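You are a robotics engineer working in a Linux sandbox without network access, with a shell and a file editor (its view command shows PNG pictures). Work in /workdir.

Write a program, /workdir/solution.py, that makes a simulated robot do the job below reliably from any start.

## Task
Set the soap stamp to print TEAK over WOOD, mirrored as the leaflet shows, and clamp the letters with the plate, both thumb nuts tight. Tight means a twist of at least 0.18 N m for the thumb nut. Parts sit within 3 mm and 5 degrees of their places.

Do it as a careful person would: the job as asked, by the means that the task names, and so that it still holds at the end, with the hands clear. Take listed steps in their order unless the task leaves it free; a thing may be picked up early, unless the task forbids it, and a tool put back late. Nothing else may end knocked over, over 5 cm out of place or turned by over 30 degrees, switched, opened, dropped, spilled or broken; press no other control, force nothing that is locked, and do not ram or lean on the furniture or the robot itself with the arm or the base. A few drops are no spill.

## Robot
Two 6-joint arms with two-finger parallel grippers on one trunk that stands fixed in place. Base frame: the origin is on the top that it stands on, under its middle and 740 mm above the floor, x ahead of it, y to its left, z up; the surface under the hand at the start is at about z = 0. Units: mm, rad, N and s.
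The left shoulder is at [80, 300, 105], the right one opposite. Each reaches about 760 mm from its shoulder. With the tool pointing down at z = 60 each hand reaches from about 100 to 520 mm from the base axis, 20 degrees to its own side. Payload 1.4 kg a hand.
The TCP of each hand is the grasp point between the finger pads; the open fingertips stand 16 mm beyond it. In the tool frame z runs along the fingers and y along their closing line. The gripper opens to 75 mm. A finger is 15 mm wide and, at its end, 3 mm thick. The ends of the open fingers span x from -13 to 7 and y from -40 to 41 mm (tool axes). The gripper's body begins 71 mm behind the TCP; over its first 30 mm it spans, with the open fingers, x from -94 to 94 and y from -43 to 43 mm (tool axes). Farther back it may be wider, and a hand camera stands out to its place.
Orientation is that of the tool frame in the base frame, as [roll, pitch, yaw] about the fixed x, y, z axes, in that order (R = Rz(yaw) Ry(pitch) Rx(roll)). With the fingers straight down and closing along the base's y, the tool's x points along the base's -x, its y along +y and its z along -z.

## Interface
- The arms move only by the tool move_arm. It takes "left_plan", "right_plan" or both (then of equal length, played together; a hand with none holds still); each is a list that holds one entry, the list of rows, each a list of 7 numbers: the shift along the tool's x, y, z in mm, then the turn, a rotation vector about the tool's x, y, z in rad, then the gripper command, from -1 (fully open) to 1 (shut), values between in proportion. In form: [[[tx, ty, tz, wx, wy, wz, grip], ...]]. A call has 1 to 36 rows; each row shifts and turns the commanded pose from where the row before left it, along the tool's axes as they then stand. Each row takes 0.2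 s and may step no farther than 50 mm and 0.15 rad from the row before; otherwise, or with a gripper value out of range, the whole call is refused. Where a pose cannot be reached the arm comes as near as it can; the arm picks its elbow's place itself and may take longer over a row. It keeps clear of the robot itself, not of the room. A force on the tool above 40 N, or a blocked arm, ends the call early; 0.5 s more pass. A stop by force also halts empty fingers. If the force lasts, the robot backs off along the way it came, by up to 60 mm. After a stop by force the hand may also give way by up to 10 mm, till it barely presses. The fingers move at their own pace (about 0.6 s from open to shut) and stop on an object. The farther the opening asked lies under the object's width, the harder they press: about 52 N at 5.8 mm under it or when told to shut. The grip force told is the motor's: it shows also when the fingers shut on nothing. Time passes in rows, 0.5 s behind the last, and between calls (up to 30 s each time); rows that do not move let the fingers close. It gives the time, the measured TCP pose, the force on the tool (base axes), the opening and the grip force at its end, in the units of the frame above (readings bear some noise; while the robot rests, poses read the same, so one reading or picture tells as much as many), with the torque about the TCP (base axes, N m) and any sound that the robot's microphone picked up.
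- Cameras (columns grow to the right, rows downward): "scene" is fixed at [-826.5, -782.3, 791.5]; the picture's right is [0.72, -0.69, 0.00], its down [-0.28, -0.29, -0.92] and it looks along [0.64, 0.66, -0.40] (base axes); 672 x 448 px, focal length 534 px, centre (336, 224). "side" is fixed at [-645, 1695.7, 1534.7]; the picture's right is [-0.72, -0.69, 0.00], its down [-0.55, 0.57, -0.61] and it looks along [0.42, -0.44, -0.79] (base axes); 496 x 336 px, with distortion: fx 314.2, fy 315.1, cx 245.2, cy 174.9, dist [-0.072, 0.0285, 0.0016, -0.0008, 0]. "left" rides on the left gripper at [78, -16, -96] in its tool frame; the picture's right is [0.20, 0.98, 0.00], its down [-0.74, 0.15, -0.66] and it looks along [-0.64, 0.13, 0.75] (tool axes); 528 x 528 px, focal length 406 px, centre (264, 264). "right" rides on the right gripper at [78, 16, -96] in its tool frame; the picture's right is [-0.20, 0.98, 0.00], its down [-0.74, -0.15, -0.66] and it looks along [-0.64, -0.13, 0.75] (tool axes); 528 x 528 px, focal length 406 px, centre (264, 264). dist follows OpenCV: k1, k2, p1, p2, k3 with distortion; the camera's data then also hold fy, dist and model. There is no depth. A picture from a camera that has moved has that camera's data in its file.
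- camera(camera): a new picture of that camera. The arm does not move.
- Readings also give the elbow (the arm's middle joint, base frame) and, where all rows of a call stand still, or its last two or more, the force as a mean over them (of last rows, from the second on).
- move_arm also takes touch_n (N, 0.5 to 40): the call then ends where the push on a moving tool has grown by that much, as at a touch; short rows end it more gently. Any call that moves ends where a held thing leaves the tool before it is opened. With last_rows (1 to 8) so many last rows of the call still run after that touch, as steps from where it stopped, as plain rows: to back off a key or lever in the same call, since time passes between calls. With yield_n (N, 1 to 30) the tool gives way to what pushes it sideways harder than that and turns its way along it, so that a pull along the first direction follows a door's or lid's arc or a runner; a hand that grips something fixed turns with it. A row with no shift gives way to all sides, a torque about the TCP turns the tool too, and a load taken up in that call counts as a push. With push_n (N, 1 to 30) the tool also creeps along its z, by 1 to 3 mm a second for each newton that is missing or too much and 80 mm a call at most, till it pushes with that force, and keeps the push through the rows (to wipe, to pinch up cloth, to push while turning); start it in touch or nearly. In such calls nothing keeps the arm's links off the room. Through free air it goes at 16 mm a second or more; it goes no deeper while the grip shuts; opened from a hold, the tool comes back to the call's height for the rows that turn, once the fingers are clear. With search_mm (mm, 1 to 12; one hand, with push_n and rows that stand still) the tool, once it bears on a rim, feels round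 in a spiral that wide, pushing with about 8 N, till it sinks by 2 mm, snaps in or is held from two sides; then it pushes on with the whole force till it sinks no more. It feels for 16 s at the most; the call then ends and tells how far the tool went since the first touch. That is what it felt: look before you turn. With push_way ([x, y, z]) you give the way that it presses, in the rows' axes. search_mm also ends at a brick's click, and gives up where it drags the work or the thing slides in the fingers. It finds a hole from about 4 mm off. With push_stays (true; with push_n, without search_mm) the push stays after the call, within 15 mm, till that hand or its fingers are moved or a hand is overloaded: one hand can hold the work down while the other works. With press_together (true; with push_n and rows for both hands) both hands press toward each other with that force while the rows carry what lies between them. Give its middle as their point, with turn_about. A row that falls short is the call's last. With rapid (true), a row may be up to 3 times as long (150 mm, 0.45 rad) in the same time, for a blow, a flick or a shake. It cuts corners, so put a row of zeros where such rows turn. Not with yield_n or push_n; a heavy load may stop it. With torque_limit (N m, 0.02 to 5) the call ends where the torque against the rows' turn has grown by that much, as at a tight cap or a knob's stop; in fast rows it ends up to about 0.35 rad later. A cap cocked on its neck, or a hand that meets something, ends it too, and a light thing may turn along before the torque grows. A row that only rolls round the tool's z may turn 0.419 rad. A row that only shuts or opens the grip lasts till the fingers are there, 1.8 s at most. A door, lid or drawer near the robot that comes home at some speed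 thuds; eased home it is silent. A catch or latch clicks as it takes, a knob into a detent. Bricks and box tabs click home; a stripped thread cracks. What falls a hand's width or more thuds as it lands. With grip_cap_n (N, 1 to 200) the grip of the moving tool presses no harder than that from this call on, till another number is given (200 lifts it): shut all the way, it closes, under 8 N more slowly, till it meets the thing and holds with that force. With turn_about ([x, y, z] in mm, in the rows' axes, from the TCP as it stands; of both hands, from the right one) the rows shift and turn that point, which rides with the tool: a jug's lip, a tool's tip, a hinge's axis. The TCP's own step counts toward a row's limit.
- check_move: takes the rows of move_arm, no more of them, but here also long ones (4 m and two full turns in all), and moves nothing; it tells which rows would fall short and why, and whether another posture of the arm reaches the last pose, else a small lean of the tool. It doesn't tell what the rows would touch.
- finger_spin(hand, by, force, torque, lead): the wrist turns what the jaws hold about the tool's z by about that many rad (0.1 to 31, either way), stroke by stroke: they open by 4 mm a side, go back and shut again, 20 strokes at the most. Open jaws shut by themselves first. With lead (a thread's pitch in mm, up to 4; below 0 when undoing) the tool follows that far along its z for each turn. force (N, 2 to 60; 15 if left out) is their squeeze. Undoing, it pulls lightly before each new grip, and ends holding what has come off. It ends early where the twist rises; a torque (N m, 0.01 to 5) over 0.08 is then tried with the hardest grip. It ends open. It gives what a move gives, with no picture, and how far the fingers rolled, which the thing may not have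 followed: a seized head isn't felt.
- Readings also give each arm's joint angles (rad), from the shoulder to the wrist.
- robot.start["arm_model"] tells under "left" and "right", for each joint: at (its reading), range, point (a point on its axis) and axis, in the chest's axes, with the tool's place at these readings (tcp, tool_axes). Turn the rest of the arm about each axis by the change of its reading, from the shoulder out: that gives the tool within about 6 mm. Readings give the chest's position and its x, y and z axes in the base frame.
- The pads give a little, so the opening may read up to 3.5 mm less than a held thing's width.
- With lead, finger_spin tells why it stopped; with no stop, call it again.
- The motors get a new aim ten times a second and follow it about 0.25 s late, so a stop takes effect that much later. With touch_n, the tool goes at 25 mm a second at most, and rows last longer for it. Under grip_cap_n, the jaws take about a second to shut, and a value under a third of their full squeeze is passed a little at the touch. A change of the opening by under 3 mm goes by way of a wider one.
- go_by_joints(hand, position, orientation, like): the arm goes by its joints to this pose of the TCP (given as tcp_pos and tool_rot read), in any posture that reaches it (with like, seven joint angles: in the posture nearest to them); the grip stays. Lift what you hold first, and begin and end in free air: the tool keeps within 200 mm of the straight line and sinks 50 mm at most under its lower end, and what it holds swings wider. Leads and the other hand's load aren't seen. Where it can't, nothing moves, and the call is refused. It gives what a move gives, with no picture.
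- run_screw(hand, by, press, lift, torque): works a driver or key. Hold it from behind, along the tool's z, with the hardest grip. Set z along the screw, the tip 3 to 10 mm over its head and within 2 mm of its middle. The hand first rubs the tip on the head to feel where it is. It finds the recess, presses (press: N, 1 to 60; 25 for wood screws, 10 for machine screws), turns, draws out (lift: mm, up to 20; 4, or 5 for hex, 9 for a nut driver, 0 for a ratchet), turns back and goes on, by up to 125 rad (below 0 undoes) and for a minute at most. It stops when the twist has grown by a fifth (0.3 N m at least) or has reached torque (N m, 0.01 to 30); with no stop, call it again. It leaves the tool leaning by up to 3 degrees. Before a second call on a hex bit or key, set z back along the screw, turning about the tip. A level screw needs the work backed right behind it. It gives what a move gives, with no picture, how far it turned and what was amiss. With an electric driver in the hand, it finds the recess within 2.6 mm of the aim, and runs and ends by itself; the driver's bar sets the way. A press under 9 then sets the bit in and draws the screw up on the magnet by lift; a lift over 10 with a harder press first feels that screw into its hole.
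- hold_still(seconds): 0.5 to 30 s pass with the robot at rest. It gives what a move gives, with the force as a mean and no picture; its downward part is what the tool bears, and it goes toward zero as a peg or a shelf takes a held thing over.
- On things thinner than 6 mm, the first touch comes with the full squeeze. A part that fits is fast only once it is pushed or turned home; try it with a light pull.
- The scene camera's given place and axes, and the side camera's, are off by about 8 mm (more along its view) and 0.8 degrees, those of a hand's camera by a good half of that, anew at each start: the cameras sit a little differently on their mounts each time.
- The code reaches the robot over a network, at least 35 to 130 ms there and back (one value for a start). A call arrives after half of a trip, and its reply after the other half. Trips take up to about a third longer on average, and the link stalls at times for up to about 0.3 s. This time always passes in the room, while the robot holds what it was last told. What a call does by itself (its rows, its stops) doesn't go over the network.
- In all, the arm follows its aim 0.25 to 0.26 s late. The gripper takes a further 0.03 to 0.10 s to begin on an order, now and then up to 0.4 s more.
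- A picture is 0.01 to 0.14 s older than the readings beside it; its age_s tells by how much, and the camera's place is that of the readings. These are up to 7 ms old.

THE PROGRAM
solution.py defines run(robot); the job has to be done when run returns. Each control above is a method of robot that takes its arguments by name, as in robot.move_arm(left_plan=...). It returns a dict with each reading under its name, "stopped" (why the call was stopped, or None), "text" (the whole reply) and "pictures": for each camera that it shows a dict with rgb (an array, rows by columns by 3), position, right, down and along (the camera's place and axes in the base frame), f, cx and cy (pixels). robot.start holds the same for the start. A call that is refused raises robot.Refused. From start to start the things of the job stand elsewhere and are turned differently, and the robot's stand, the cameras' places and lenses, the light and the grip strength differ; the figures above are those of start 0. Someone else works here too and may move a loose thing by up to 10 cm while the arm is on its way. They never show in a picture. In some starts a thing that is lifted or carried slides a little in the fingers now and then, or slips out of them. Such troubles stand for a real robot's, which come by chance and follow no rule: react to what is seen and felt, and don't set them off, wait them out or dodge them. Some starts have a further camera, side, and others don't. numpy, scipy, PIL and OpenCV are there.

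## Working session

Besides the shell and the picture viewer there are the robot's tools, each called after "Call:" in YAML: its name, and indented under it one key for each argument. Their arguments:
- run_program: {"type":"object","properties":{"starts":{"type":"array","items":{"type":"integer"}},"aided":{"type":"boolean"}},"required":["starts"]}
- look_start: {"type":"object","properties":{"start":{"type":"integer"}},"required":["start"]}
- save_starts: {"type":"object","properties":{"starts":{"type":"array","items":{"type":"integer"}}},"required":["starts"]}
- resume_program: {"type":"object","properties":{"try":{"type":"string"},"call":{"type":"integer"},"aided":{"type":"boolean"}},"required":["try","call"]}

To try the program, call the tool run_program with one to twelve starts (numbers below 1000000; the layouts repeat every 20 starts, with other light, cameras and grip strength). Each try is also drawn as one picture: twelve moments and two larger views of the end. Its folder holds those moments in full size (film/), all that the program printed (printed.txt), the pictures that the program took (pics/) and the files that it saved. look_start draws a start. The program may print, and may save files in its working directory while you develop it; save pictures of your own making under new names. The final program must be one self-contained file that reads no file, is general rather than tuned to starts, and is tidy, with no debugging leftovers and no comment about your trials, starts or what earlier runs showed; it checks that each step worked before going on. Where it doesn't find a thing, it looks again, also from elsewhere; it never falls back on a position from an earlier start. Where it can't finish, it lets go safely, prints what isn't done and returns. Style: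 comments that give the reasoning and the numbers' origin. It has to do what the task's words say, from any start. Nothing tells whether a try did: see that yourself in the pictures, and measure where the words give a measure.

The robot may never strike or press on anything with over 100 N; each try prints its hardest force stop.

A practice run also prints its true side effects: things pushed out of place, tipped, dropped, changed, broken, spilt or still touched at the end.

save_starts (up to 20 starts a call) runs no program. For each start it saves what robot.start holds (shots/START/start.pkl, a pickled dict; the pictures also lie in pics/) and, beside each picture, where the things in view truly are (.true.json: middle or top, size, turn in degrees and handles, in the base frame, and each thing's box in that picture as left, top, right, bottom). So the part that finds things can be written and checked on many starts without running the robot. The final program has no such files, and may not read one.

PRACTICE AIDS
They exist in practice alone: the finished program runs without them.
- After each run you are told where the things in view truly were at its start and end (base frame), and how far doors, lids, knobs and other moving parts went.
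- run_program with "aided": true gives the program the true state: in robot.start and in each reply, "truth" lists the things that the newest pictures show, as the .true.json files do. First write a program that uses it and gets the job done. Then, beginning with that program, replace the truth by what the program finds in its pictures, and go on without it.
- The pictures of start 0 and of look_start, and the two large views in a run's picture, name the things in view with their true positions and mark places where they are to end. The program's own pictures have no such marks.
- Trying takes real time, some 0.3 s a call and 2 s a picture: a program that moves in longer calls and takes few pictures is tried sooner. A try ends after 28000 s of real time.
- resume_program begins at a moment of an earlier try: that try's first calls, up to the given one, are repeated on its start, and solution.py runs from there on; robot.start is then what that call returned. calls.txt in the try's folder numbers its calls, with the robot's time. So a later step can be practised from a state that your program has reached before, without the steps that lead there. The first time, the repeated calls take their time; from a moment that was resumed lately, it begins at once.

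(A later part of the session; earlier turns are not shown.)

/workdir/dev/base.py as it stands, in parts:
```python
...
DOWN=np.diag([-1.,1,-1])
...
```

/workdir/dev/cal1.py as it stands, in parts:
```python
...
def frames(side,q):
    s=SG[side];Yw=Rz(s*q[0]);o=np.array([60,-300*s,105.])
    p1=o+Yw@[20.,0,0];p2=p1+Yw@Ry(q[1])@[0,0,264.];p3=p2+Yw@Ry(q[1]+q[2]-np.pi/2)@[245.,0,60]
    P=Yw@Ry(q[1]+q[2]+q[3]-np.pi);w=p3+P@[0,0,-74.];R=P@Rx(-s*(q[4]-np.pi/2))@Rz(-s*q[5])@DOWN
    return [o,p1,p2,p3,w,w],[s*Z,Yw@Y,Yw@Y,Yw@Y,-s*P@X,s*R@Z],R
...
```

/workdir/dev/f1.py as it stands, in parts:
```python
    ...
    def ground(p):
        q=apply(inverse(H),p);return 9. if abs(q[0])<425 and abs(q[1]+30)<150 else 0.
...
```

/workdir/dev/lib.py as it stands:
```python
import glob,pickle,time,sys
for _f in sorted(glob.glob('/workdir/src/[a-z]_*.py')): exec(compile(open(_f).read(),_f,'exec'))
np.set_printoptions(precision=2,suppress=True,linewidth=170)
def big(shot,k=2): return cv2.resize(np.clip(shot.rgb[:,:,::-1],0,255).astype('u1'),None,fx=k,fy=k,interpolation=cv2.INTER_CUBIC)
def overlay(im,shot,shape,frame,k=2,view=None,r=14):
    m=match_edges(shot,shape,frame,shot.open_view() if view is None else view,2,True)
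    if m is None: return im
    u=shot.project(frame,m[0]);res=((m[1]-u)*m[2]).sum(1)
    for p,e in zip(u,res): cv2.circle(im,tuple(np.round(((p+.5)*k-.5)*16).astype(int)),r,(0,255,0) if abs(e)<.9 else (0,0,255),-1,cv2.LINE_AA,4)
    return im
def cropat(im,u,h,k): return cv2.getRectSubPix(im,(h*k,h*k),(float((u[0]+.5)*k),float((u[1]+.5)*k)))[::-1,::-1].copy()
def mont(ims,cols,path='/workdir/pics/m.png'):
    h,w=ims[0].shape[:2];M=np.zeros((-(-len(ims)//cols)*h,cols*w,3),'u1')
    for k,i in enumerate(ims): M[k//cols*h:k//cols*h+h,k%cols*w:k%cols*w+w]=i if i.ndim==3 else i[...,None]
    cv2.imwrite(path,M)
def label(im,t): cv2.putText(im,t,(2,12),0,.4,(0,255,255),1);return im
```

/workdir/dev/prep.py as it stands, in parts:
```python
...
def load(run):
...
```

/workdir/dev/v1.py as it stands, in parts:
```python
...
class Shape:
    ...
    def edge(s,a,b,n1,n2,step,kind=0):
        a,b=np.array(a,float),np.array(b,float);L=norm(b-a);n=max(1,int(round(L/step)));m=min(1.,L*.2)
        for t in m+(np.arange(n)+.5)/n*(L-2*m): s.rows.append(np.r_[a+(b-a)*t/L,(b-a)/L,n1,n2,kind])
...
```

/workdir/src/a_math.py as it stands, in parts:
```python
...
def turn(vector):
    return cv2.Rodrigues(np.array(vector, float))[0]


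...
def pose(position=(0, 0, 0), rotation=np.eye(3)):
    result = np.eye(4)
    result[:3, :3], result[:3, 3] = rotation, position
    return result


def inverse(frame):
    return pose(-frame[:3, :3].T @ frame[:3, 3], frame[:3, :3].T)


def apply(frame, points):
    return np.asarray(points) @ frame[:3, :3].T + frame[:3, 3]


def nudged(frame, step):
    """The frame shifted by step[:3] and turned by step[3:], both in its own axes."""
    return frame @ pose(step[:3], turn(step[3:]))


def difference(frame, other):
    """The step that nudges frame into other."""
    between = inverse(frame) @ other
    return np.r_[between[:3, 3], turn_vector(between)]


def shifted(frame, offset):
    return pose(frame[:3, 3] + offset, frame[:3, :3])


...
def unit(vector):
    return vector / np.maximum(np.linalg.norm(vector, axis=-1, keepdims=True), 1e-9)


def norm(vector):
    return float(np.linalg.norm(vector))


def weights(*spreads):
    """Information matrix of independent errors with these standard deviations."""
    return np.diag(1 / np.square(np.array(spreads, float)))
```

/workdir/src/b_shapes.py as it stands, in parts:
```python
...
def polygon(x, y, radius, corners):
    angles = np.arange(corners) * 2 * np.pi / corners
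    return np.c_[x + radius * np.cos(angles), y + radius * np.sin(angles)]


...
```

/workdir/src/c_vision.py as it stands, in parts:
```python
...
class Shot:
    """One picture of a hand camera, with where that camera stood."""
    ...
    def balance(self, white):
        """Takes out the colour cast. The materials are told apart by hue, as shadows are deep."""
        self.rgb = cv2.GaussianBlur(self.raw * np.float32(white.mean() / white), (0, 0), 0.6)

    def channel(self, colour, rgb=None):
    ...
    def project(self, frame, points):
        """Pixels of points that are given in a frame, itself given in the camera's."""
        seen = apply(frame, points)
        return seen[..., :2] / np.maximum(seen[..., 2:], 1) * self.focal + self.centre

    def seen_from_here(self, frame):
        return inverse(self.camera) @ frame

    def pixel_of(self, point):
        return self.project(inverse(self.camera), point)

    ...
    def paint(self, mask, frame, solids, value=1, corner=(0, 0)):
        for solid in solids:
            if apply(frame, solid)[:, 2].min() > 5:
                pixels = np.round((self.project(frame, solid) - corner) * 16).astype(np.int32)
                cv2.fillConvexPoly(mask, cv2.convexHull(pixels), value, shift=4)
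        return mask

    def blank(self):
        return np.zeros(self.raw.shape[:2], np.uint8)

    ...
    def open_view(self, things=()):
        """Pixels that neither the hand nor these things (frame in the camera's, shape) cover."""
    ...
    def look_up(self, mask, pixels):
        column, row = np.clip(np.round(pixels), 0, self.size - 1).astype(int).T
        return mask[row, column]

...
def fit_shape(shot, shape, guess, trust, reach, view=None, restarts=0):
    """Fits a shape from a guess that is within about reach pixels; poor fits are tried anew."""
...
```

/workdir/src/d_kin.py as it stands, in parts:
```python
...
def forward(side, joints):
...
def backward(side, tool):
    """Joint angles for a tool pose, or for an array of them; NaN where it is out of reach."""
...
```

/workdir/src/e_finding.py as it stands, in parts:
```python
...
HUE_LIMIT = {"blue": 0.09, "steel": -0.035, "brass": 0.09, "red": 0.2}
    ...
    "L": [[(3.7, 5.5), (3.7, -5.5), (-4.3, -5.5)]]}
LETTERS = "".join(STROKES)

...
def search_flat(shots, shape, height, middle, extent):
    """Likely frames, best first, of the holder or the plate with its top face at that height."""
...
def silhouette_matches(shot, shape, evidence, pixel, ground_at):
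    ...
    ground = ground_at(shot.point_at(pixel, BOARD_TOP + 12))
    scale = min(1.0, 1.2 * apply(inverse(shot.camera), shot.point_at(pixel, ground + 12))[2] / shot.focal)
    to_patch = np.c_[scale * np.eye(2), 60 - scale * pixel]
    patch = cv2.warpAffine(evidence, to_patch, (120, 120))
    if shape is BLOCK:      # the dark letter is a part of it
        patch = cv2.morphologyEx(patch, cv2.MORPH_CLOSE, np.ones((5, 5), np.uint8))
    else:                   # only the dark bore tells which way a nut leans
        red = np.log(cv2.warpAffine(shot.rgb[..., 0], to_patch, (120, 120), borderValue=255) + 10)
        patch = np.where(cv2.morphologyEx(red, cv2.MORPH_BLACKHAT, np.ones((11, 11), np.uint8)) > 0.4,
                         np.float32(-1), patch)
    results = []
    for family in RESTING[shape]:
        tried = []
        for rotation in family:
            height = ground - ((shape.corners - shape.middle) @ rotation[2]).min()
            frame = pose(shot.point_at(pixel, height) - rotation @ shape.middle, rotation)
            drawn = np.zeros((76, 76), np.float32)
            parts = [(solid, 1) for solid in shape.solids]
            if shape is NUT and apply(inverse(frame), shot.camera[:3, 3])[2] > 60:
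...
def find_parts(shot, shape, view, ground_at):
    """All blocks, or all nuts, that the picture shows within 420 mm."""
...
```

View /workdir/pics/m.png

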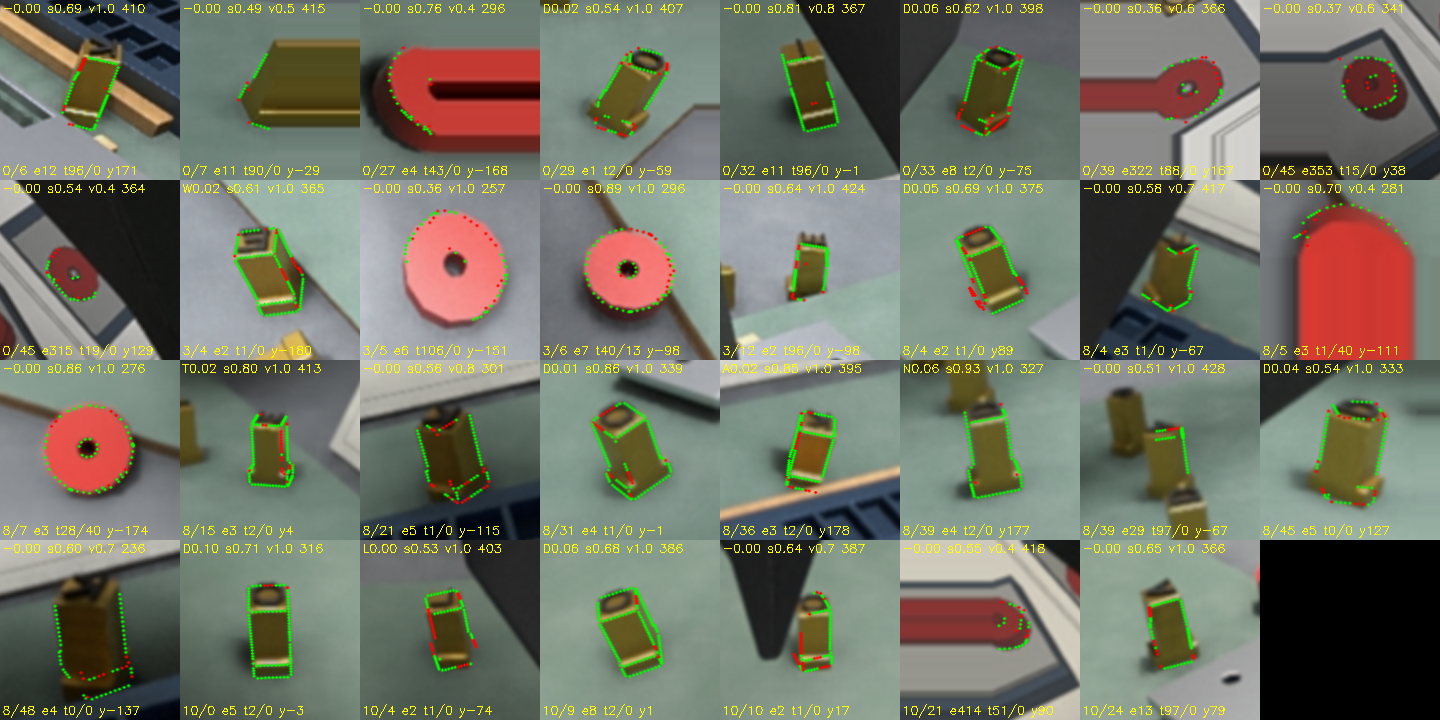

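```bash
cd /workdir; python3 - <<'E'
p='src/e_finding.py';s=open(p).read()
s=s.replace('''        patch = np.where(cv2.morphologyEx(red, cv2.MORPH_BLACKHAT, np.ones((11, 11), np.uint8)) > 0.4,
                         np.float32(-1), patch)
''','''        square = np.ones((11, 11), np.uint8)
        inside = cv2.erode(cv2.morphologyEx(patch, cv2.MORPH_CLOSE, square), square) > 0
        patch[inside & (cv2.morphologyEx(red, cv2.MORPH_BLACKHAT, square) > 0.4)] = -1
''')
open(p,'w').write(s)
E
cat > dev/h1.py <<'E'
exec(open('/workdir/dev/lib.py').read())
D=pickle.load(open('dev/data.pkl','rb'))
for run,S in D.items():
    H=S[0].holder
    for s in S: s.balance(s.white);s.cal=s.camera;s.camera=s.reading@inverse(MOUNT[s.side])@inverse(s.hand)
    t0=time.time();f=search_flat([s for s in S if s.tag in('s1','s0')],HOLDER,HOLDER_TOP,(400,0),300)
    d=difference(H,f[0][1]);print(run,'search %.2f'%f[0][0],d[:3],(d[5]/DEG+90)%180-90,time.time()-t0)
    G=f[0][1];o=[]
    for s in S:
        if s.tag!='holder' or (run=='10' and s.side=='left'): continue
        sc,g=search_flat([s],HOLDER,HOLDER_TOP,G[:2,3],60)[0]
        if g[:3,1]@H[:3,1]<0: g=g@pose(rotation=turn(np.pi*Z))
        r=fit_shape(s,HOLDER,s.seen_from_here(g),weights(10,10,15,.06,.06,.07),25,restarts=12)
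        d=difference(inverse(s.cal)@H,r.frame);o.append('%.2f/%.2f/%d/%.0f'%(sc,r.share,r.matched,norm(d[:3])))
    print(*o)
    for s in S: s.camera=s.cal
    P=H@pose((0,RESTS_Y,RESTS_TOP-HOLDER_TOP));o=[]
    for s in S:
        if run=='10' and s.side=='left': continue
        T=s.seen_from_here(P);u=s.project(T,PLATE.edges[:,:3]);v=s.look_up(s.open_view(),u).mean()
        if v>.4 and T[2,3]<420:
            r=fit_shape(s,PLATE,T,weights(5,5,3,.02,.02,.04),14,restarts=6);d=difference(T,r.frame);o.append('%.2f/%d/%.0f'%(r.share,r.matched,norm(d[:3])))
    print('plate',*o)
    for s in S: del s.rgb
E
time python3 dev/h1.py
```

```text
0 search 1.32 [-6.  9.  0.] 1.9999999999999716 0.1138308048248291
1.13/0.92/187/2 1.14/0.86/200/1 1.27/0.99/208/2 0.95/0.98/176/2 1.03/0.97/171/1 1.15/0.99/209/1 1.07/0.99/208/2 1.08/0.89/202/1 1.27/0.93/291/0 1.30/0.99/267/1 0.98/0.99/207/1 1.02/0.98/188/1 0.93/0.84/182/1 1.41/0.87/255/1 1.37/0.92/210/1 1.39/0.94/196/1 1.24/0.93/188/1 1.26/0.95/197/1 1.31/0.93/201/1 1.31/0.88/169/2 1.26/0.98/201/1 1.10/0.97/188/1 1.16/0.65/151/8 1.19/0.98/235/1 1.26/0.99/236/2 1.27/0.96/270/1
plate 0.79/165/4 0.75/245/2 0.87/260/3 0.89/156/2 0.81/256/4 0.81/193/1 0.82/158/1 0.78/133/1 0.76/249/2 0.83/270/1 0.81/184/3 0.82/220/1 0.81/205/1 0.76/162/1 0.80/160/1 0.78/146/1
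3 search 0.96 [12.  6.  0.] -2.0 0.10680246353149414
1.33/0.84/239/1 1.31/0.82/227/2 1.28/0.82/219/2 1.30/0.97/203/1 1.06/0.94/170/1 1.21/0.95/270/2 1.12/0.86/208/1 1.21/0.80/207/3 1.28/0.99/273/1 1.20/0.99/277/2 1.17/0.99/286/1 1.18/0.98/253/3 1.04/0.99/227/1 1.09/0.89/173/3 1.08/0.94/194/5 1.04/0.92/183/3 0.75/0.99/168/3 0.90/0.89/168/2 0.91/0.98/224/2 1.09/0.96/285/2 1.28/0.99/285/3 1.16/0.99/289/2 1.04/0.99/237/3 0.95/0.99/237/3 1.05/0.97/231/2 1.18/0.99/263/3
plate 0.71/177/4 0.71/231/2 0.80/276/5 0.73/216/5 0.72/251/1 0.83/113/4 0.70/193/1 0.78/161/1 0.75/138/2 0.72/138/2 0.88/118/1 0.77/241/9 0.79/298/15 0.81/191/16 0.80/220/11 0.66/125/4 0.78/132/4 0.77/158/2 0.86/160/3
8 search 1.35 [ 0. -3.  0.] -2.0 0.11062812805175781
1.26/0.83/208/2 1.21/0.96/195/2 1.34/0.89/235/1 1.27/0.90/266/0 1.22/0.88/231/1 1.30/0.93/272/2 1.21/0.98/256/0 1.30/0.98/264/1 1.30/0.99/258/1 1.30/0.92/262/1 1.22/0.92/262/2 1.32/0.87/194/1 1.09/1.00/202/1 1.13/0.85/165/1 1.19/0.90/178/1 1.16/0.97/197/1 1.06/0.89/169/3 1.22/0.92/196/1 1.08/0.88/165/1 1.15/0.97/214/1 1.21/0.86/217/0 1.21/0.95/234/1 1.31/0.83/232/1 1.28/0.88/267/1 1.19/0.98/241/0 1.20/0.97/254/1
plate 0.65/136/1 0.69/242/1 0.68/239/2 0.58/149/2 0.64/208/1 0.69/174/0 0.68/150/1 0.83/140/2 0.77/99/2 0.59/96/1 0.62/172/1 0.59/186/2 0.58/184/4 0.69/119/4 0.54/116/1 0.63/116/3
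10 search 1.00 [4.95 6.36 0.  ] 1.0 0.11228466033935547
1.21/0.94/257/1 1.11/0.98/236/1 1.23/0.86/197/2 1.17/0.99/248/1 1.25/0.98/291/1 1.34/0.98/292/1 1.25/0.98/258/0 1.11/0.99/238/0 0.98/0.87/202/1 1.28/0.90/244/1 1.16/0.88/226/1 1.22/0.93/189/2 1.22/0.97/221/1
plate 0.78/118/4 0.75/206/4 0.70/219/1 0.70/212/1 0.79/115/3 0.73/213/1 0.68/133/1 0.80/146/1 0.69/168/1 0.83/233/1 0.72/209/1 0.66/192/0
real	0m10.378s
user	0m10.049s
sys	0m0.444s
```

```bash
cd /workdir; cat > src/f_bench.py <<'E'
# ----------------------------------------------------------------------------------------------
# What is known to lie on the bench
# ----------------------------------------------------------------------------------------------

def hand_points(opening):
    """Points all over the hand (tool frame), each with the room that it needs in a fourth column.

    The room grows away from the fingertips, since the hand's tilt is only known to 2 degrees or so.
    """
    points = []
    sections = FINGER_SECTIONS[::-1]
    for z in (16, 13, 9, 5, 0, -6, -13, -21, -32, -45, -58):
        far, near, thick = (np.interp(z, sections[:, 0], sections[:, i]) for i in (1, 2, 3))
        points += [(x, sign * (opening / 2 + outwards), z, (16 - z) / 30) for sign in (-1, 1)
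                   for x in np.linspace(far, near, 4 if z > -10 else 5) for outwards in (0, thick)]
    points += [(x, y, -71, 4) for x in np.linspace(-94, 94, 13) for y in np.linspace(-43, 43, 6)]
    points += [(x, y, z, 6) for x in (-94, -47, 0, 47, 98) for y in (-43, 0, 43) for z in (-101, -135)]
    points += [(-WRIST_TO_TCP[0], 0, z, 45) for z in (-140, -180, -220)]
    return np.array(points)


class Thing:
    """A block, a nut or the plate."""

    def __init__(self, shape, frame):
        self.shape, self.frame, self.worth = shape, frame, 0.0
        self.letter, self.legible = None, 0.0
        self.in_place = False       # put where it is to end
        self.looks = 0              # looks taken at it to read its letter
        self.bad_grips = []         # poses of the tool in which it could not be taken

    @property
    def middle(self):
        return apply(self.frame, self.shape.middle)

    @property
    def upright(self):
        return self.frame[2, 2] > 0.97

    def absorb(self, sighting, newest_counts=False):
        """Takes over what a picture shows, where that is better than what was known."""
        frame = sighting.frame
        if self.shape is BLOCK and sighting.legible < min(self.legible, SURE) and frame[:3, 1] @ self.frame[:3, 1] < 0:
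            frame = frame @ pose(rotation=turn(np.pi * Z))      # keep what was read of the letter's top
        if newest_counts or sighting.worth > 0.9 * self.worth:
            self.frame, self.worth = frame, sighting.worth
        if sighting.legible > self.legible or newest_counts and sighting.legible > SURE:
            self.letter, self.legible = sighting.letter, sighting.legible
            if sighting.frame[:3, 1] @ self.frame[:3, 1] < 0:
                self.frame = self.frame @ pose(rotation=turn(np.pi * Z))


class Bench:
    """The fixtures, placed by the holder's frame, and the loose things among them."""

    def __init__(self):
        self.holder, self.things = None, []
        self.fixtures = [(pose(30 * Z), (56, 56, 70)), (pose((-15, 0, 300)), (45, 35, 300))]       # the mast
        self.fixtures += [(pose(base * (1, 1, 0)), (50, 50, 90)) for base in BASE.values()]
        self.cells = np.array([(x, y, 20.0) for x in range(80, 720, 30) for y in range(-540, 541, 30)])
        self.searched = np.zeros(len(self.cells), bool)

    def set_holder(self, frame):
        self.holder = frame
        self.leaflet = frame @ pose((0, LEAFLET_Y, -HOLDER_TOP), turn(-LEAFLET_LEAN * X))
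        length, depth, height = HOLDER_SIZE
        slope = LEAFLET_HEIGHT / np.cos(LEAFLET_LEAN)
        self.fixtures[4:] = [
            (frame @ pose((0, BOARD_Y, -HOLDER_TOP)), (BOARD_SIZE[0] / 2, BOARD_SIZE[1] / 2, BOARD_TOP)),
            (frame @ pose(-height * Z), (length / 2, depth / 2, height)),
            (frame @ pose(-height * Z), (length / 2 + 12, 22, 7)), (frame @ pose(-height * Z), (52, depth / 2 + 12, 7)),
            (self.leaflet @ pose((0, 35, slope / 2)), (LEAFLET_WIDTH / 2 + 6, 40, slope / 2 + 6)),
            (frame @ pose((0, LEAFLET_Y + 125, 0)), (LEAFLET_WIDTH / 2 + 6, 75, 110))]
        for side in (-1, 1):
            self.fixtures += [(frame @ pose(side * STUD_X * X), (3, 3, STUD_TOP)),
                              (frame @ pose((side * RESTS_X, RESTS_Y, -HOLDER_TOP)), (6, 46, RESTS_TOP))]

    def ground_at(self, point):
        """Height of what a thing would rest on there."""
        for plate in self.all(PLATE):
            if (np.abs(apply(inverse(plate.frame), point)[:2]) < PLATE.corners.max(0)[:2] - 4).all():
                return plate.frame[2, 3] + PLATE_SIZE[2]
        x, y, _ = apply(inverse(self.holder), point)
        if abs(x) < HOLDER_SIZE[0] / 2 - 4 and abs(y) < HOLDER_SIZE[1] / 2 - 4:
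            return HOLDER_TOP
        return BOARD_TOP if self.inside_board(point) > 0 else 0.0

    def inside_board(self, point):
        return (np.array(BOARD_SIZE) / 2 - np.abs(apply(inverse(self.holder), point)[:2] - (0, BOARD_Y))).min()

    def all(self, shape):
        return [thing for thing in self.things if thing.shape is shape]

    def loose(self, shape):
        return [thing for thing in self.all(shape) if not thing.in_place]

    def obstacles(self, ignoring=None):
        """Returns a function that gives the least room left round points of four columns."""
        boxes = list(self.fixtures)
        for thing in self.things:
            if thing is not ignoring:
                solids = thing.shape.solids if thing.shape is BLOCK else [thing.shape.corners]
                boxes += [(thing.frame @ pose((s.max(0) + s.min(0)) / 2), np.ptp(s, axis=0) / 2 + 0.3) for s in solids]
        into = np.array([inverse(frame)[:3] for frame, _ in boxes])
        halves = np.array([half for _, half in boxes], float)

        def room(points):
            middle = points[:, :3].mean(0)
            extent = np.linalg.norm(points[:, :3] - middle, axis=1).max() + points[:, 3].max() + 30
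            near = (np.abs(into[..., :3] @ middle + into[..., 3]) - halves).max(1) < extent
            beyond = np.abs(into[near, :, :3] @ points[:, :3].T + into[near, :, 3:]) - halves[near, :, None]
            distance = np.linalg.norm(np.maximum(beyond, 0), axis=1) + np.minimum(beyond.max(1), 0)
            return (np.minimum(distance.min(0, initial=np.inf), points[:, 2]) - points[:, 3]).min()

        return room

    def behind_leaflet(self, eye, points):
        eye, points = apply(inverse(self.leaflet), eye), apply(inverse(self.leaflet), np.atleast_2d(points))
        crossing = eye + (points - eye) * eye[1] / np.minimum(eye[1] - points[:, 1:2], -1e-6)
        return (points[:, 1] > -5) & (np.abs(crossing[:, 0]) < LEAFLET_WIDTH / 2 + 15)

    def take_in(self, shot, view, target=None):
        """Brings the things up to date with a picture. Returns the target's sighting, if any."""
        eye, found = shot.camera[:3, 3], None
        for shape in (BLOCK, NUT):
            unseen = self.loose(shape)
            placed = [thing for thing in self.all(shape) if thing.in_place]
            covered = shot.blank()
            for thing in placed:
                shot.paint(covered, shot.seen_from_here(thing.frame), [(shape.corners - shape.middle) * 1.3 + shape.middle])
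            for sighting in sorted(find_parts(shot, shape, view & (covered == 0), self.ground_at), key=lambda s: -s.worth):
                if (self.behind_leaflet(eye, sighting.middle)[0]
                        or any(norm(thing.middle - sighting.middle) < 20 for thing in placed)):
                    continue
                thing = min(unseen, key=lambda t: norm(t.middle - sighting.middle), default=None)
                # Errors of the camera's pose grow with the distance; so did those of the earlier sighting.
                if thing is None or norm(thing.middle - sighting.middle) > 14 + 0.04 * sighting.distance:
                    crowded = any(norm(t.middle - sighting.middle) < 16 for t in self.all(shape))
                    if sighting.share < 0.6 or sighting.in_view < 0.6 or crowded:
                        continue
                    thing = Thing(shape, sighting.frame)
                    self.things.append(thing)
                else:
                    unseen.remove(thing)
                trusted = thing is target and sighting.share > 0.55
                thing.absorb(sighting, trusted)
                found = sighting if trusted else found
            self.forget_missing(shot, view, unseen)
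        clear = cv2.erode(np.uint8(view), np.ones((31, 31), np.uint8), borderValue=0)
        self.searched |= ((shot.look_up(clear, shot.pixel_of(self.cells)) > 0)
                          & (np.linalg.norm(self.cells - eye, axis=1) < 370))
        return found

    def forget_missing(self, shot, view, things):
        """Drops things whose place is in plain view and shows nothing of their colour."""
        for thing in things:
            frame = shot.seen_from_here(thing.frame)
            place = shot.paint(shot.blank(), frame, thing.shape.solids) > 0
            whole = shot.look_up(view, shot.project(frame, thing.shape.edges[:, :3])).mean() > 0.85
            if whole and place.any() and norm(frame[:3, 3]) < 340:
                if (shot.channel(thing.shape.colour, shot.rgb[place]) > HUE_LIMIT[thing.shape.colour]).mean() < 0.08:
                    self.things.remove(thing)

    def free_spots(self, ignoring):
        """Places seen to be empty, flat, and off the board's edge."""
        room = self.obstacles(ignoring)
        spots = [np.r_[cell[:2], self.ground_at(cell)] for cell in self.cells[self.cells[:, 0] < 480]
                 if abs(self.inside_board(cell)) > 24]
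        ring = np.c_[np.vstack([(0, 0), polygon(0, 0, 16, 6), polygon(0, 0, 32, 14)]), np.full(21, 6), np.zeros(21)]
        return [spot for spot in spots if spot[2] <= BOARD_TOP and room(ring + np.r_[spot, 0]) > 2.5]
E
cat > src/g_arm.py <<'E'
# ----------------------------------------------------------------------------------------------
# An arm
# ----------------------------------------------------------------------------------------------

TRAVEL_HEIGHT = 72.0        # for the lowest point in the hand: the set letters reach up to 53 mm
SAFE_MARGIN = 0.035         # rad from a joint's limit; the commanded pose is known to about 0.01


class Setback(Exception):
    """A step went wrong, but can be begun anew."""


class Arm:
    """Poses are true ones, as well as the calibration knows them, unless they are called readings."""

    def __init__(self, robot, side, bench):
        self.robot, self.side, self.bench = robot, side, bench
        self.errors = np.zeros(12)          # offsets of the joints, then a nudge of the tool
        self.hand, self.white = inverse(MOUNT[side]), np.ones(3)
        self.order = -1.0                   # the gripper's command
        self.held, self.grip = None, None   # the thing in the hand, and the tool's pose in its frame
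        self.take_readings(robot.start)
        self.aim = self.reading             # the commanded pose, as a reading

    def take_readings(self, reply):
        position, angles = reply[self.side + "_tcp_pos"], reply[self.side + "_tool_rot"]
        self.reading = pose(position, Rotation.from_euler("xyz", angles).as_matrix())
        self.width = reply[self.side + "_width"]
        self.force, self.torque = np.array(reply[self.side + "_ft_force"]), np.array(reply[self.side + "_torque"])

    def tool_at(self, joints, errors=None):
        errors = self.errors if errors is None else errors
        return nudged(forward(self.side, joints + errors[:6]), errors[6:])

    def joints_for(self, tools):
        return backward(self.side, tools @ inverse(nudged(np.eye(4), self.errors[6:]))) - self.errors[:6]

    @property
    def joints(self):
        return backward(self.side, self.reading)

    @property
    def tool(self):
        return self.tool_at(self.joints)

    def margin(self, tools):
        joints = self.joints_for(tools)
        return np.nan_to_num(np.minimum(joints - LOWEST, HIGHEST - joints).min(-1), nan=-1.0)

    def outline(self, opening=None):
        """The points of the hand and of what it holds, in the tool's frame."""
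        points = hand_points(self.width if opening is None else opening)
        if self.held is None:
            return points
        load = apply(inverse(self.grip), np.vstack([self.held.shape.corners, self.held.shape.edges[::5, :3]]))
        return np.vstack([points, np.c_[load, np.zeros(len(load))]])

    # Pictures

    def shoot(self):
        shot = Shot(self.robot.camera(camera=self.side)["pictures"][self.side], self.side, self.width, self.white)
        self.reading = shot.reading @ inverse(MOUNT[self.side])
        self.place_camera(shot)
        return shot

    def place_camera(self, shot):
        shot.hand = self.hand
        shot.joints = backward(self.side, shot.reading @ inverse(MOUNT[self.side]))
        shot.camera = self.tool_at(shot.joints) @ inverse(self.hand)

    # Moves

    def send(self, rows, **options):
        """Plays rows, 36 to a call. Returns the last reply; its "stopped" tells of an early end."""
        for start in range(0, len(rows), 36):
            part = rows[start:start + 36]
            reply = self.robot.move_arm(**{self.side + "_plan": [[[float(v) for v in row] for row in part]]}, **options)
            self.take_readings(reply)
            for row in part:
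                self.aim = nudged(self.aim, np.array(row[:6], float))
            # After a stop, or where the arm has found its own way, the command is where the tool is.
            lag = difference(self.aim, self.reading)
            if reply["stopped"] or "push_n" in options or norm(lag[:3]) > 12 or norm(lag[3:]) > 0.06:
                self.aim = self.reading
            if reply["stopped"]:
                break
        return reply

    def rows_through(self, readings, pace):
        """Rows from the commanded pose through these poses, slower at both ends. Pace is in mm a row."""
        poses = [self.aim, *readings]
        steps = [difference(a, b) for a, b in zip(poses, poses[1:])]
        lengths = np.r_[0, np.cumsum([max(norm(s[:3]), 300 * norm(s[3:]), 1e-6) for s in steps])]
        marks = [0.0]
        while marks[-1] < lengths[-1]:
            marks.append(marks[-1] + min(pace, 6 + 0.7 * marks[-1], 4 + 0.45 * (lengths[-1] - marks[-1])))
        rows, here = [], self.aim
        for mark in np.array(marks[1:]) * lengths[-1] / marks[-1]:
            i = min(np.searchsorted(lengths, mark, side="right"), len(steps)) - 1
            there = nudged(poses[i], steps[i] * (mark - lengths[i]) / (lengths[i + 1] - lengths[i]))
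            rows.append([*difference(here, there), self.order])
            here = there
        return rows

    def glide(self, *tools, pace=12.0, **options):
        """A short move in straight lines. The command keeps its present lead over the soft joints."""
        if self.margin(np.array(tools)).min() < 0:
            raise Setback("that pose is out of reach")
        lead, twist = self.aim[:3, 3] - self.reading[:3, 3], self.aim[:3, :3] @ self.reading[:3, :3].T
        if norm(lead) > 5:      # that is no lag, but the push on something
            lead, twist = 0, np.eye(3)
        readings = [forward(self.side, self.joints_for(tool)) for tool in tools]
        rows = self.rows_through([pose(r[:3, 3] + lead, twist @ r[:3, :3]) for r in readings], pace)
        reply = self.send(rows + [[0] * 6 + [self.order]], **options)
        if reply["stopped"] and not options:
            raise Setback(reply["stopped"])
        return reply

    def set_opening(self, opening):
        self.order = float(np.clip(1 - opening / (FULL_OPENING / 2), -1, 1))
        self.send([[0] * 6 + [self.order]])

    def raised(self, joints, points):
        """Joint angles step by step up to the travel height: straight up, or else from the shoulder."""
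        way = [joints]
        while len(way) < 40:
            tool = self.tool_at(way[-1])
            lacking = TRAVEL_HEIGHT - (apply(tool, points[:, :3])[:, 2] - points[:, 3]).min()
            if lacking < 1:
                break
            higher = shifted(tool, min(lacking, 8) * Z)
            way.append(self.joints_for(higher) if self.margin(higher) > SAFE_MARGIN else way[-1] - (0, 0.015, 0, 0, 0, 0))
        return way

    def route(self, goal, opening=None):
        """Joint angles up, over and down to the goal that keep off all known things, or None."""
        points, room = self.outline(opening), self.bench.obstacles(self.held)
        up, down = self.raised(self.joints, points), self.raised(self.joints_for(goal), points)[::-1]

        def room_at(joints):
            return room(np.c_[apply(self.tool_at(joints), points[:, :3]), points[:, 3]])

        def drawn_in(joints, radius):
            middle = backward(self.side, pose(BASE[self.side] + (radius, 0, 50), DOWN))
            return np.r_[joints[0], middle[1:5], joints[5]]

        if any(room_at(joints) < min(1.0, room_at(end) - 1) for way, end in ((up, up[0]), (down, down[-1])) for joints in way):
            return None
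        needed = min(10, room_at(up[-1]) - 1, room_at(down[0]) - 1)
        detours = [[]] + [[drawn_in(joints, radius) for joints in ends] for radius in (300, 230, 150)
                          for ends in ([down[0]], [up[-1]], [up[-1], down[0]])]
        for detour in detours:
            corners, over = [up[-1], *detour, down[0]], []
            for a, b in zip(corners, corners[1:]):
                over += [self.raised(joints, points)[-1]
                         for joints in np.linspace(a, b, 2 + int(np.abs(b - a).max() / 0.05))[1:]]
            if all(room_at(joints) > needed for joints in over):
                return up[1:] + over + down[1:]
        return None

    def travel(self, goal):
        way = self.route(goal) if self.margin(goal) > 0 else None
        if way is None:
            raise Setback("there is no free way")
        rows = self.rows_through([forward(self.side, joints) for joints in way], 42.0 if self.held is None else 30.0)
        reply = self.send(rows + [[0] * 6 + [self.order]] * 2)
        if reply["stopped"]:
            raise Setback(reply["stopped"])

    def facing(self, azimuth, radius, height):
        """Fingers down at a place round the arm's base; the azimuth counts towards the other arm."""
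        swing = turn(HANDED[self.side] * azimuth * DEG * Z)
        return pose(BASE[self.side] * (1, 1, 0) + swing @ (radius, 0, height), swing @ DOWN)

    def park(self):
        """Out of the other arm's way, and clear of the work."""
        goal = self.facing(-15, 220, 150)
        if norm(self.tool[:3, 3] - goal[:3, 3]) > 40:
            self.travel(goal)
E
cat > src/h_plan.py <<'E'
# ----------------------------------------------------------------------------------------------
# Choosing grips, places to change the grip, and points of view
# ----------------------------------------------------------------------------------------------

PAD = np.array([-1.5, 0.0, 11.0])       # middle of the part of the pads that grips, in the tool's frame
STRAIGHT = 18.0                         # mm that the hand comes straight along its fingers


class Grips:
    """The ways to hold a shape: poses of the tool in its frame, and how much each is disliked."""

    def __init__(self, yaws, pitches, asides, height, width, corners):
        self.width, self.opening = width, width + 13
        choices = np.array(list(itertools.product(yaws, pitches, asides)), float)
        self.pitch = choices[:, 1] * DEG
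        self.dislike = np.abs(choices[:, 1]) / 40 + np.abs(choices[:, 2]) / 10
        self.corners = corners
        self.poses = np.array([pose(turn(yaw * DEG * Z) @ (aside, 0, height), turn(yaw * DEG * Z) @ turn(pitch * DEG * Y) @ DOWN)
                               @ pose(-PAD) for yaw, pitch, aside in choices])
        self.setting_down = np.array([self.leaning(grip) for grip in self.poses])

    def leaning(self, grip):
        """The tool's pose, over a spot, that sets the part upright on it.

        Tilted by over 40 degrees the hand's body would meet the ground. So the part may be let go
        on an edge of its sole, leaning by up to 16 degrees; it would topple only at 25.
        """
        axis = np.cross(grip[:3, 2], -Z)
        lean = turn(unit(axis) * np.clip(np.arccos(np.clip(-grip[2, 2], -1, 1)) - 38 * DEG, 0, 16 * DEG))
        return pose(-(self.corners @ lean[2]).min() * Z, lean) @ grip


# The tips go 12 mm down a block, and 9 mm down a nut's wheel, across two of its flats.
GRIPS = {BLOCK: Grips(range(0, 360, 90), [0] + [sign * pitch for sign in (-1, 1) for pitch in (8, 16, 24, 34, 44, 50, 56, 70, 84, 96, 110)],
                      (0, -3, 3, -5.5, 5.5), BODY_TOP - 7, BODY, BLOCK.corners),
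         NUT: Grips(range(15, 360, 30), [0] + [sign * pitch for sign in (-1, 1) for pitch in (8, 16, 28, 40, 52)],
                    (0,), NUT_HEIGHT - 4, 2 * NUT_RADIUS * np.cos(15 * DEG), NUT.corners)}


def strain(arm, tools, ways):
    """Cost of coming near the joints' limits at these poses, or on the way in; infinite beyond them.

    Each of the ways makes the poses on the way from the poses at its end.
    """
    margin = np.min([arm.margin(tools)] + [arm.margin(way(tools)) for way in ways], axis=0)
    return np.where(margin > SAFE_MARGIN, 8 * np.maximum(0.2 - margin, 0), np.inf)


def drawn_back(tools):
    return tools @ pose(-STRAIGHT * Z)


def moved_by(offset):
    return lambda tools: pose(offset) @ tools


def crowding(room, points, tool, ways):
    """Cost of the hand's coming near other things at this pose or on the way in."""
    least = np.inf
    for there in [tool] + [way(tool) for way in ways]:
        least = min(least, room(np.c_[apply(there, points[:, :3]), points[:, 3]]))
        if least < 1.2:
            return np.inf
    return 0.4 * max(0, 5 - least)


class Goal:
    """Where a part is to end: frames that are as good as one another, and the way in to them."""

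    def __init__(self, frames, ways, opening, steepest):
        self.frames, self.ways, self.opening, self.steepest = frames, ways, opening, steepest

    def costs(self, arm, room, grips):
        """For each of these grips, the cost of the best frame and which one that is."""
        points = hand_points(self.opening)
        tools = np.array(self.frames)[:, None] @ grips
        costs = strain(arm, tools, self.ways) + np.where(-grips[:, 2, 2] > np.cos(self.steepest), 0, np.inf)
        best = costs.argmin(0)
        costs = costs.min(0)
        for i in np.flatnonzero(np.isfinite(costs)):
            costs[i] += crowding(room, points, tools[best[i], i], self.ways)
        return costs, best


class Planner:
    """Plans one carry of a thing: to its goal, or to a spot from which that is nearer."""

    CHANGE = 3.0        # the cost of setting a thing down and taking it anew

    def __init__(self, arms, bench, thing, goal):
        self.arms, self.bench, self.thing, self.goal = arms, bench, thing, goal
        self.grips, self.room = GRIPS[thing.shape], bench.obstacles(thing)
        self.points = hand_points(self.grips.opening)
        self.finals = {arm: goal.costs(arm, self.room, self.grips.poses)[0] + self.grips.dislike for arm in arms}

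    def pick_costs(self, arm, frame):
        tools = frame @ self.grips.poses
        costs = strain(arm, tools, [drawn_back]) + 0.5 * (1 + tools[:, 2, 2]) + np.where(tools[:, 2, 2] < -0.5, 0, np.inf)
        for i in np.flatnonzero(np.isfinite(costs)):
            costs[i] += crowding(self.room, self.points, tools[i], [drawn_back])
        for side, bad in self.thing.bad_grips:
            alike = np.einsum("nij,ij->n", tools[:, :3, :3], bad[:3, :3]) > 2.9
            costs += 2.5 * alike * (side == arm.side and norm(bad[:3, 3] - frame[:3, 3]) < 50)
        return costs

    def choose_grip(self):
        """Returns the arm and its grip, or None where no hand can take the thing."""
        picks = {arm: self.pick_costs(arm, self.thing.frame) for arm in self.arms}
        cost, arm, index = min(((picks[arm][i] + self.finals[arm][i], arm, i) for arm in self.arms
                                for i in [np.argmin(picks[arm] + self.finals[arm])]), key=lambda entry: entry[0])
        if cost > self.CHANGE:
            choices = [(arm, i, picks[arm][i] + self.grips.dislike[i]) for arm in self.arms
                       for i in self.varied(picks[arm] + self.grips.dislike)]
            relay = self.choose_spot([(arm, self.grips.poses[i], cost) for arm, i, cost in choices])
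            if relay is not None and relay[0] + self.CHANGE < cost:
                cost, (arm, index, _) = relay[0], choices[relay[1]]
        return (arm, self.grips.poses[index]) if np.isfinite(cost) else None

    def varied(self, costs):
        """The grip of least cost for each turn of the tool."""
        groups = costs.reshape(-1, len(costs) // len(np.unique(self.grips.poses[:, :3, :3].round(3), axis=0)))
        return [row * groups.shape[1] + groups[row].argmin() for row in np.argsort(groups.min(1))[:40]
                if np.isfinite(groups[row].min())]

    def choose_spot(self, holds):
        """For holds of (arm, grip, cost so far): the best total cost, which hold, and the tool's pose."""
        spots = np.array([pose(spot, turn(yaw * DEG * Z)) for spot in self.bench.free_spots(self.thing)
                          for yaw in range(0, 360, 15 if self.thing.shape is BLOCK else 20)])
        onward = [(arm, i) for arm in self.arms for i in self.varied(self.finals[arm])[:6]]
        if not onward or not holds:
            return None
        after = np.array([strain(arm, spots @ self.grips.poses[i], [drawn_back]) + self.finals[arm][i] for arm, i in onward])
        # Where the goal can't be reached from a spot, a spot near one from which it can is the next best.
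        good = spots[np.isfinite(after.min(0)), :3, 3][::7]
        remote = np.linalg.norm(spots[:, None, :3, 3] - good, axis=-1).min(1, initial=900)
        rest = np.minimum(after.min(0), 3 * self.CHANGE + remote / 50)
        detour = np.linalg.norm(spots[:, :3, 3] - self.goal.frames[0][:3, 3], axis=1) / 400
        options = []
        for number, (arm, grip, cost) in enumerate(holds):
            ways = [(self.grips.leaning(grip), rest)] if grip[2, 2] < -0.5 else []
            if not self.thing.upright:      # it may also be laid down again as it lay, in a better place
                lying = pose(rotation=self.thing.frame[:3, :3])
                lying[2, 3] = -(self.thing.shape.corners @ lying[2, :3]).min()
                ways.append((lying @ grip, None))
            for over_spot, still in ways:
                tools = spots @ over_spot
                if still is None:
                    still = 8 * self.CHANGE + remote / 50 + self.standing_up(arm, spots @ lying)
                total = cost + strain(arm, tools, [drawn_back, moved_by(15 * Z)]) + still + detour
                options += [(total[i], number, i, tools[i], still is rest) for i in np.argsort(total)[:60] if np.isfinite(total[i])]
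        best = None
        for total, number, i, tool, upright in sorted(options, key=lambda option: option[0])[:400]:
            if best is not None and total > best[0]:
                break
            total += crowding(self.room, self.points, tool, [drawn_back, moved_by(15 * Z)])
            if upright and np.isfinite(total + after[:, i].min()):
                total += crowding(self.room, self.points, spots[i] @ self.grips.poses[onward[after[:, i].argmin()][1]], [drawn_back])
            if np.isfinite(total) and (best is None or total < best[0]):
                best = total, number, tool
        return best

    def standing_up(self, arm, frames):
        """Strain of the best slanting grip on a lying thing at each of these frames."""
        slanting = [grip for grip in self.grips.poses[np.isclose(np.abs(self.grips.pitch), 50 * DEG)][::3]
                    if (frames[0] @ grip)[2, 2] < -0.68]
        return np.min([strain(arm, frames @ grip, [drawn_back]) for grip in slanting] or [0 * frames[:, 0, 0]], axis=0)


# Poses of the tool that have the origin in view, a little under the fingertips in the picture.
VIEWS = {side: np.array([
    pose(rotation=turn(yaw * DEG * Z) @ turn(-tilt * DEG * Y) @ turn(lean * DEG * X) @ DOWN)
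    @ pose(-MOUNT[side][:3, 3] - distance * np.array([-np.sin(24 * DEG), 0, np.cos(24 * DEG)]))
    for yaw in range(0, 360, 15) for tilt in (-30, -15, 0, 15, 30, 45) for lean in (-20, 0, 20)
    for distance in (200, 235, 280, 340)]) for side in HANDED}


def choose_view(arms, bench, point, normal=Z, earlier=(), steepness=1.0):
    """An arm and a pose for a look at a point: close, facing the normal, unlike the earlier poses."""
    options = []
    for arm in arms:
        tools = pose(point) @ VIEWS[arm.side]
        rays = (tools @ inverse(arm.hand))[:, :3, 3] - point
        costs = (strain(arm, tools, []) + np.linalg.norm(rays, axis=1) / 100 + 4 * steepness * (1 - unit(rays) @ normal)
                 + np.where(tools[:, 2, 3] > TRAVEL_HEIGHT + 18, 0, np.inf))
        for other in earlier:
            costs += 3 * np.exp(2.5 * (np.einsum("nij,ij->n", tools[:, :3, :3], other[:3, :3]) - 3))
        options += [(costs[i], arm, tools[i]) for i in np.argsort(costs)[:150] if np.isfinite(costs[i])]
    room, points = bench.obstacles(), hand_points(FULL_OPENING)
    for _, arm, tool in sorted(options, key=lambda option: option[0]):
        if (room(np.c_[apply(tool, points[:, :3]), points[:, 3]]) > 18
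                and not bench.behind_leaflet((tool @ inverse(arm.hand))[:3, 3], point)[0]):
            return arm, tool
    return None, None
E
sed -i 's/^LETTERS = "".join(STROKES)/LETTERS = "".join(STROKES)\nSURE = 0.13     # a letter counts as read where its correlation leads by this much; wrong ones reach 0.1/' src/e_finding.py
```

```text
(no output)
```

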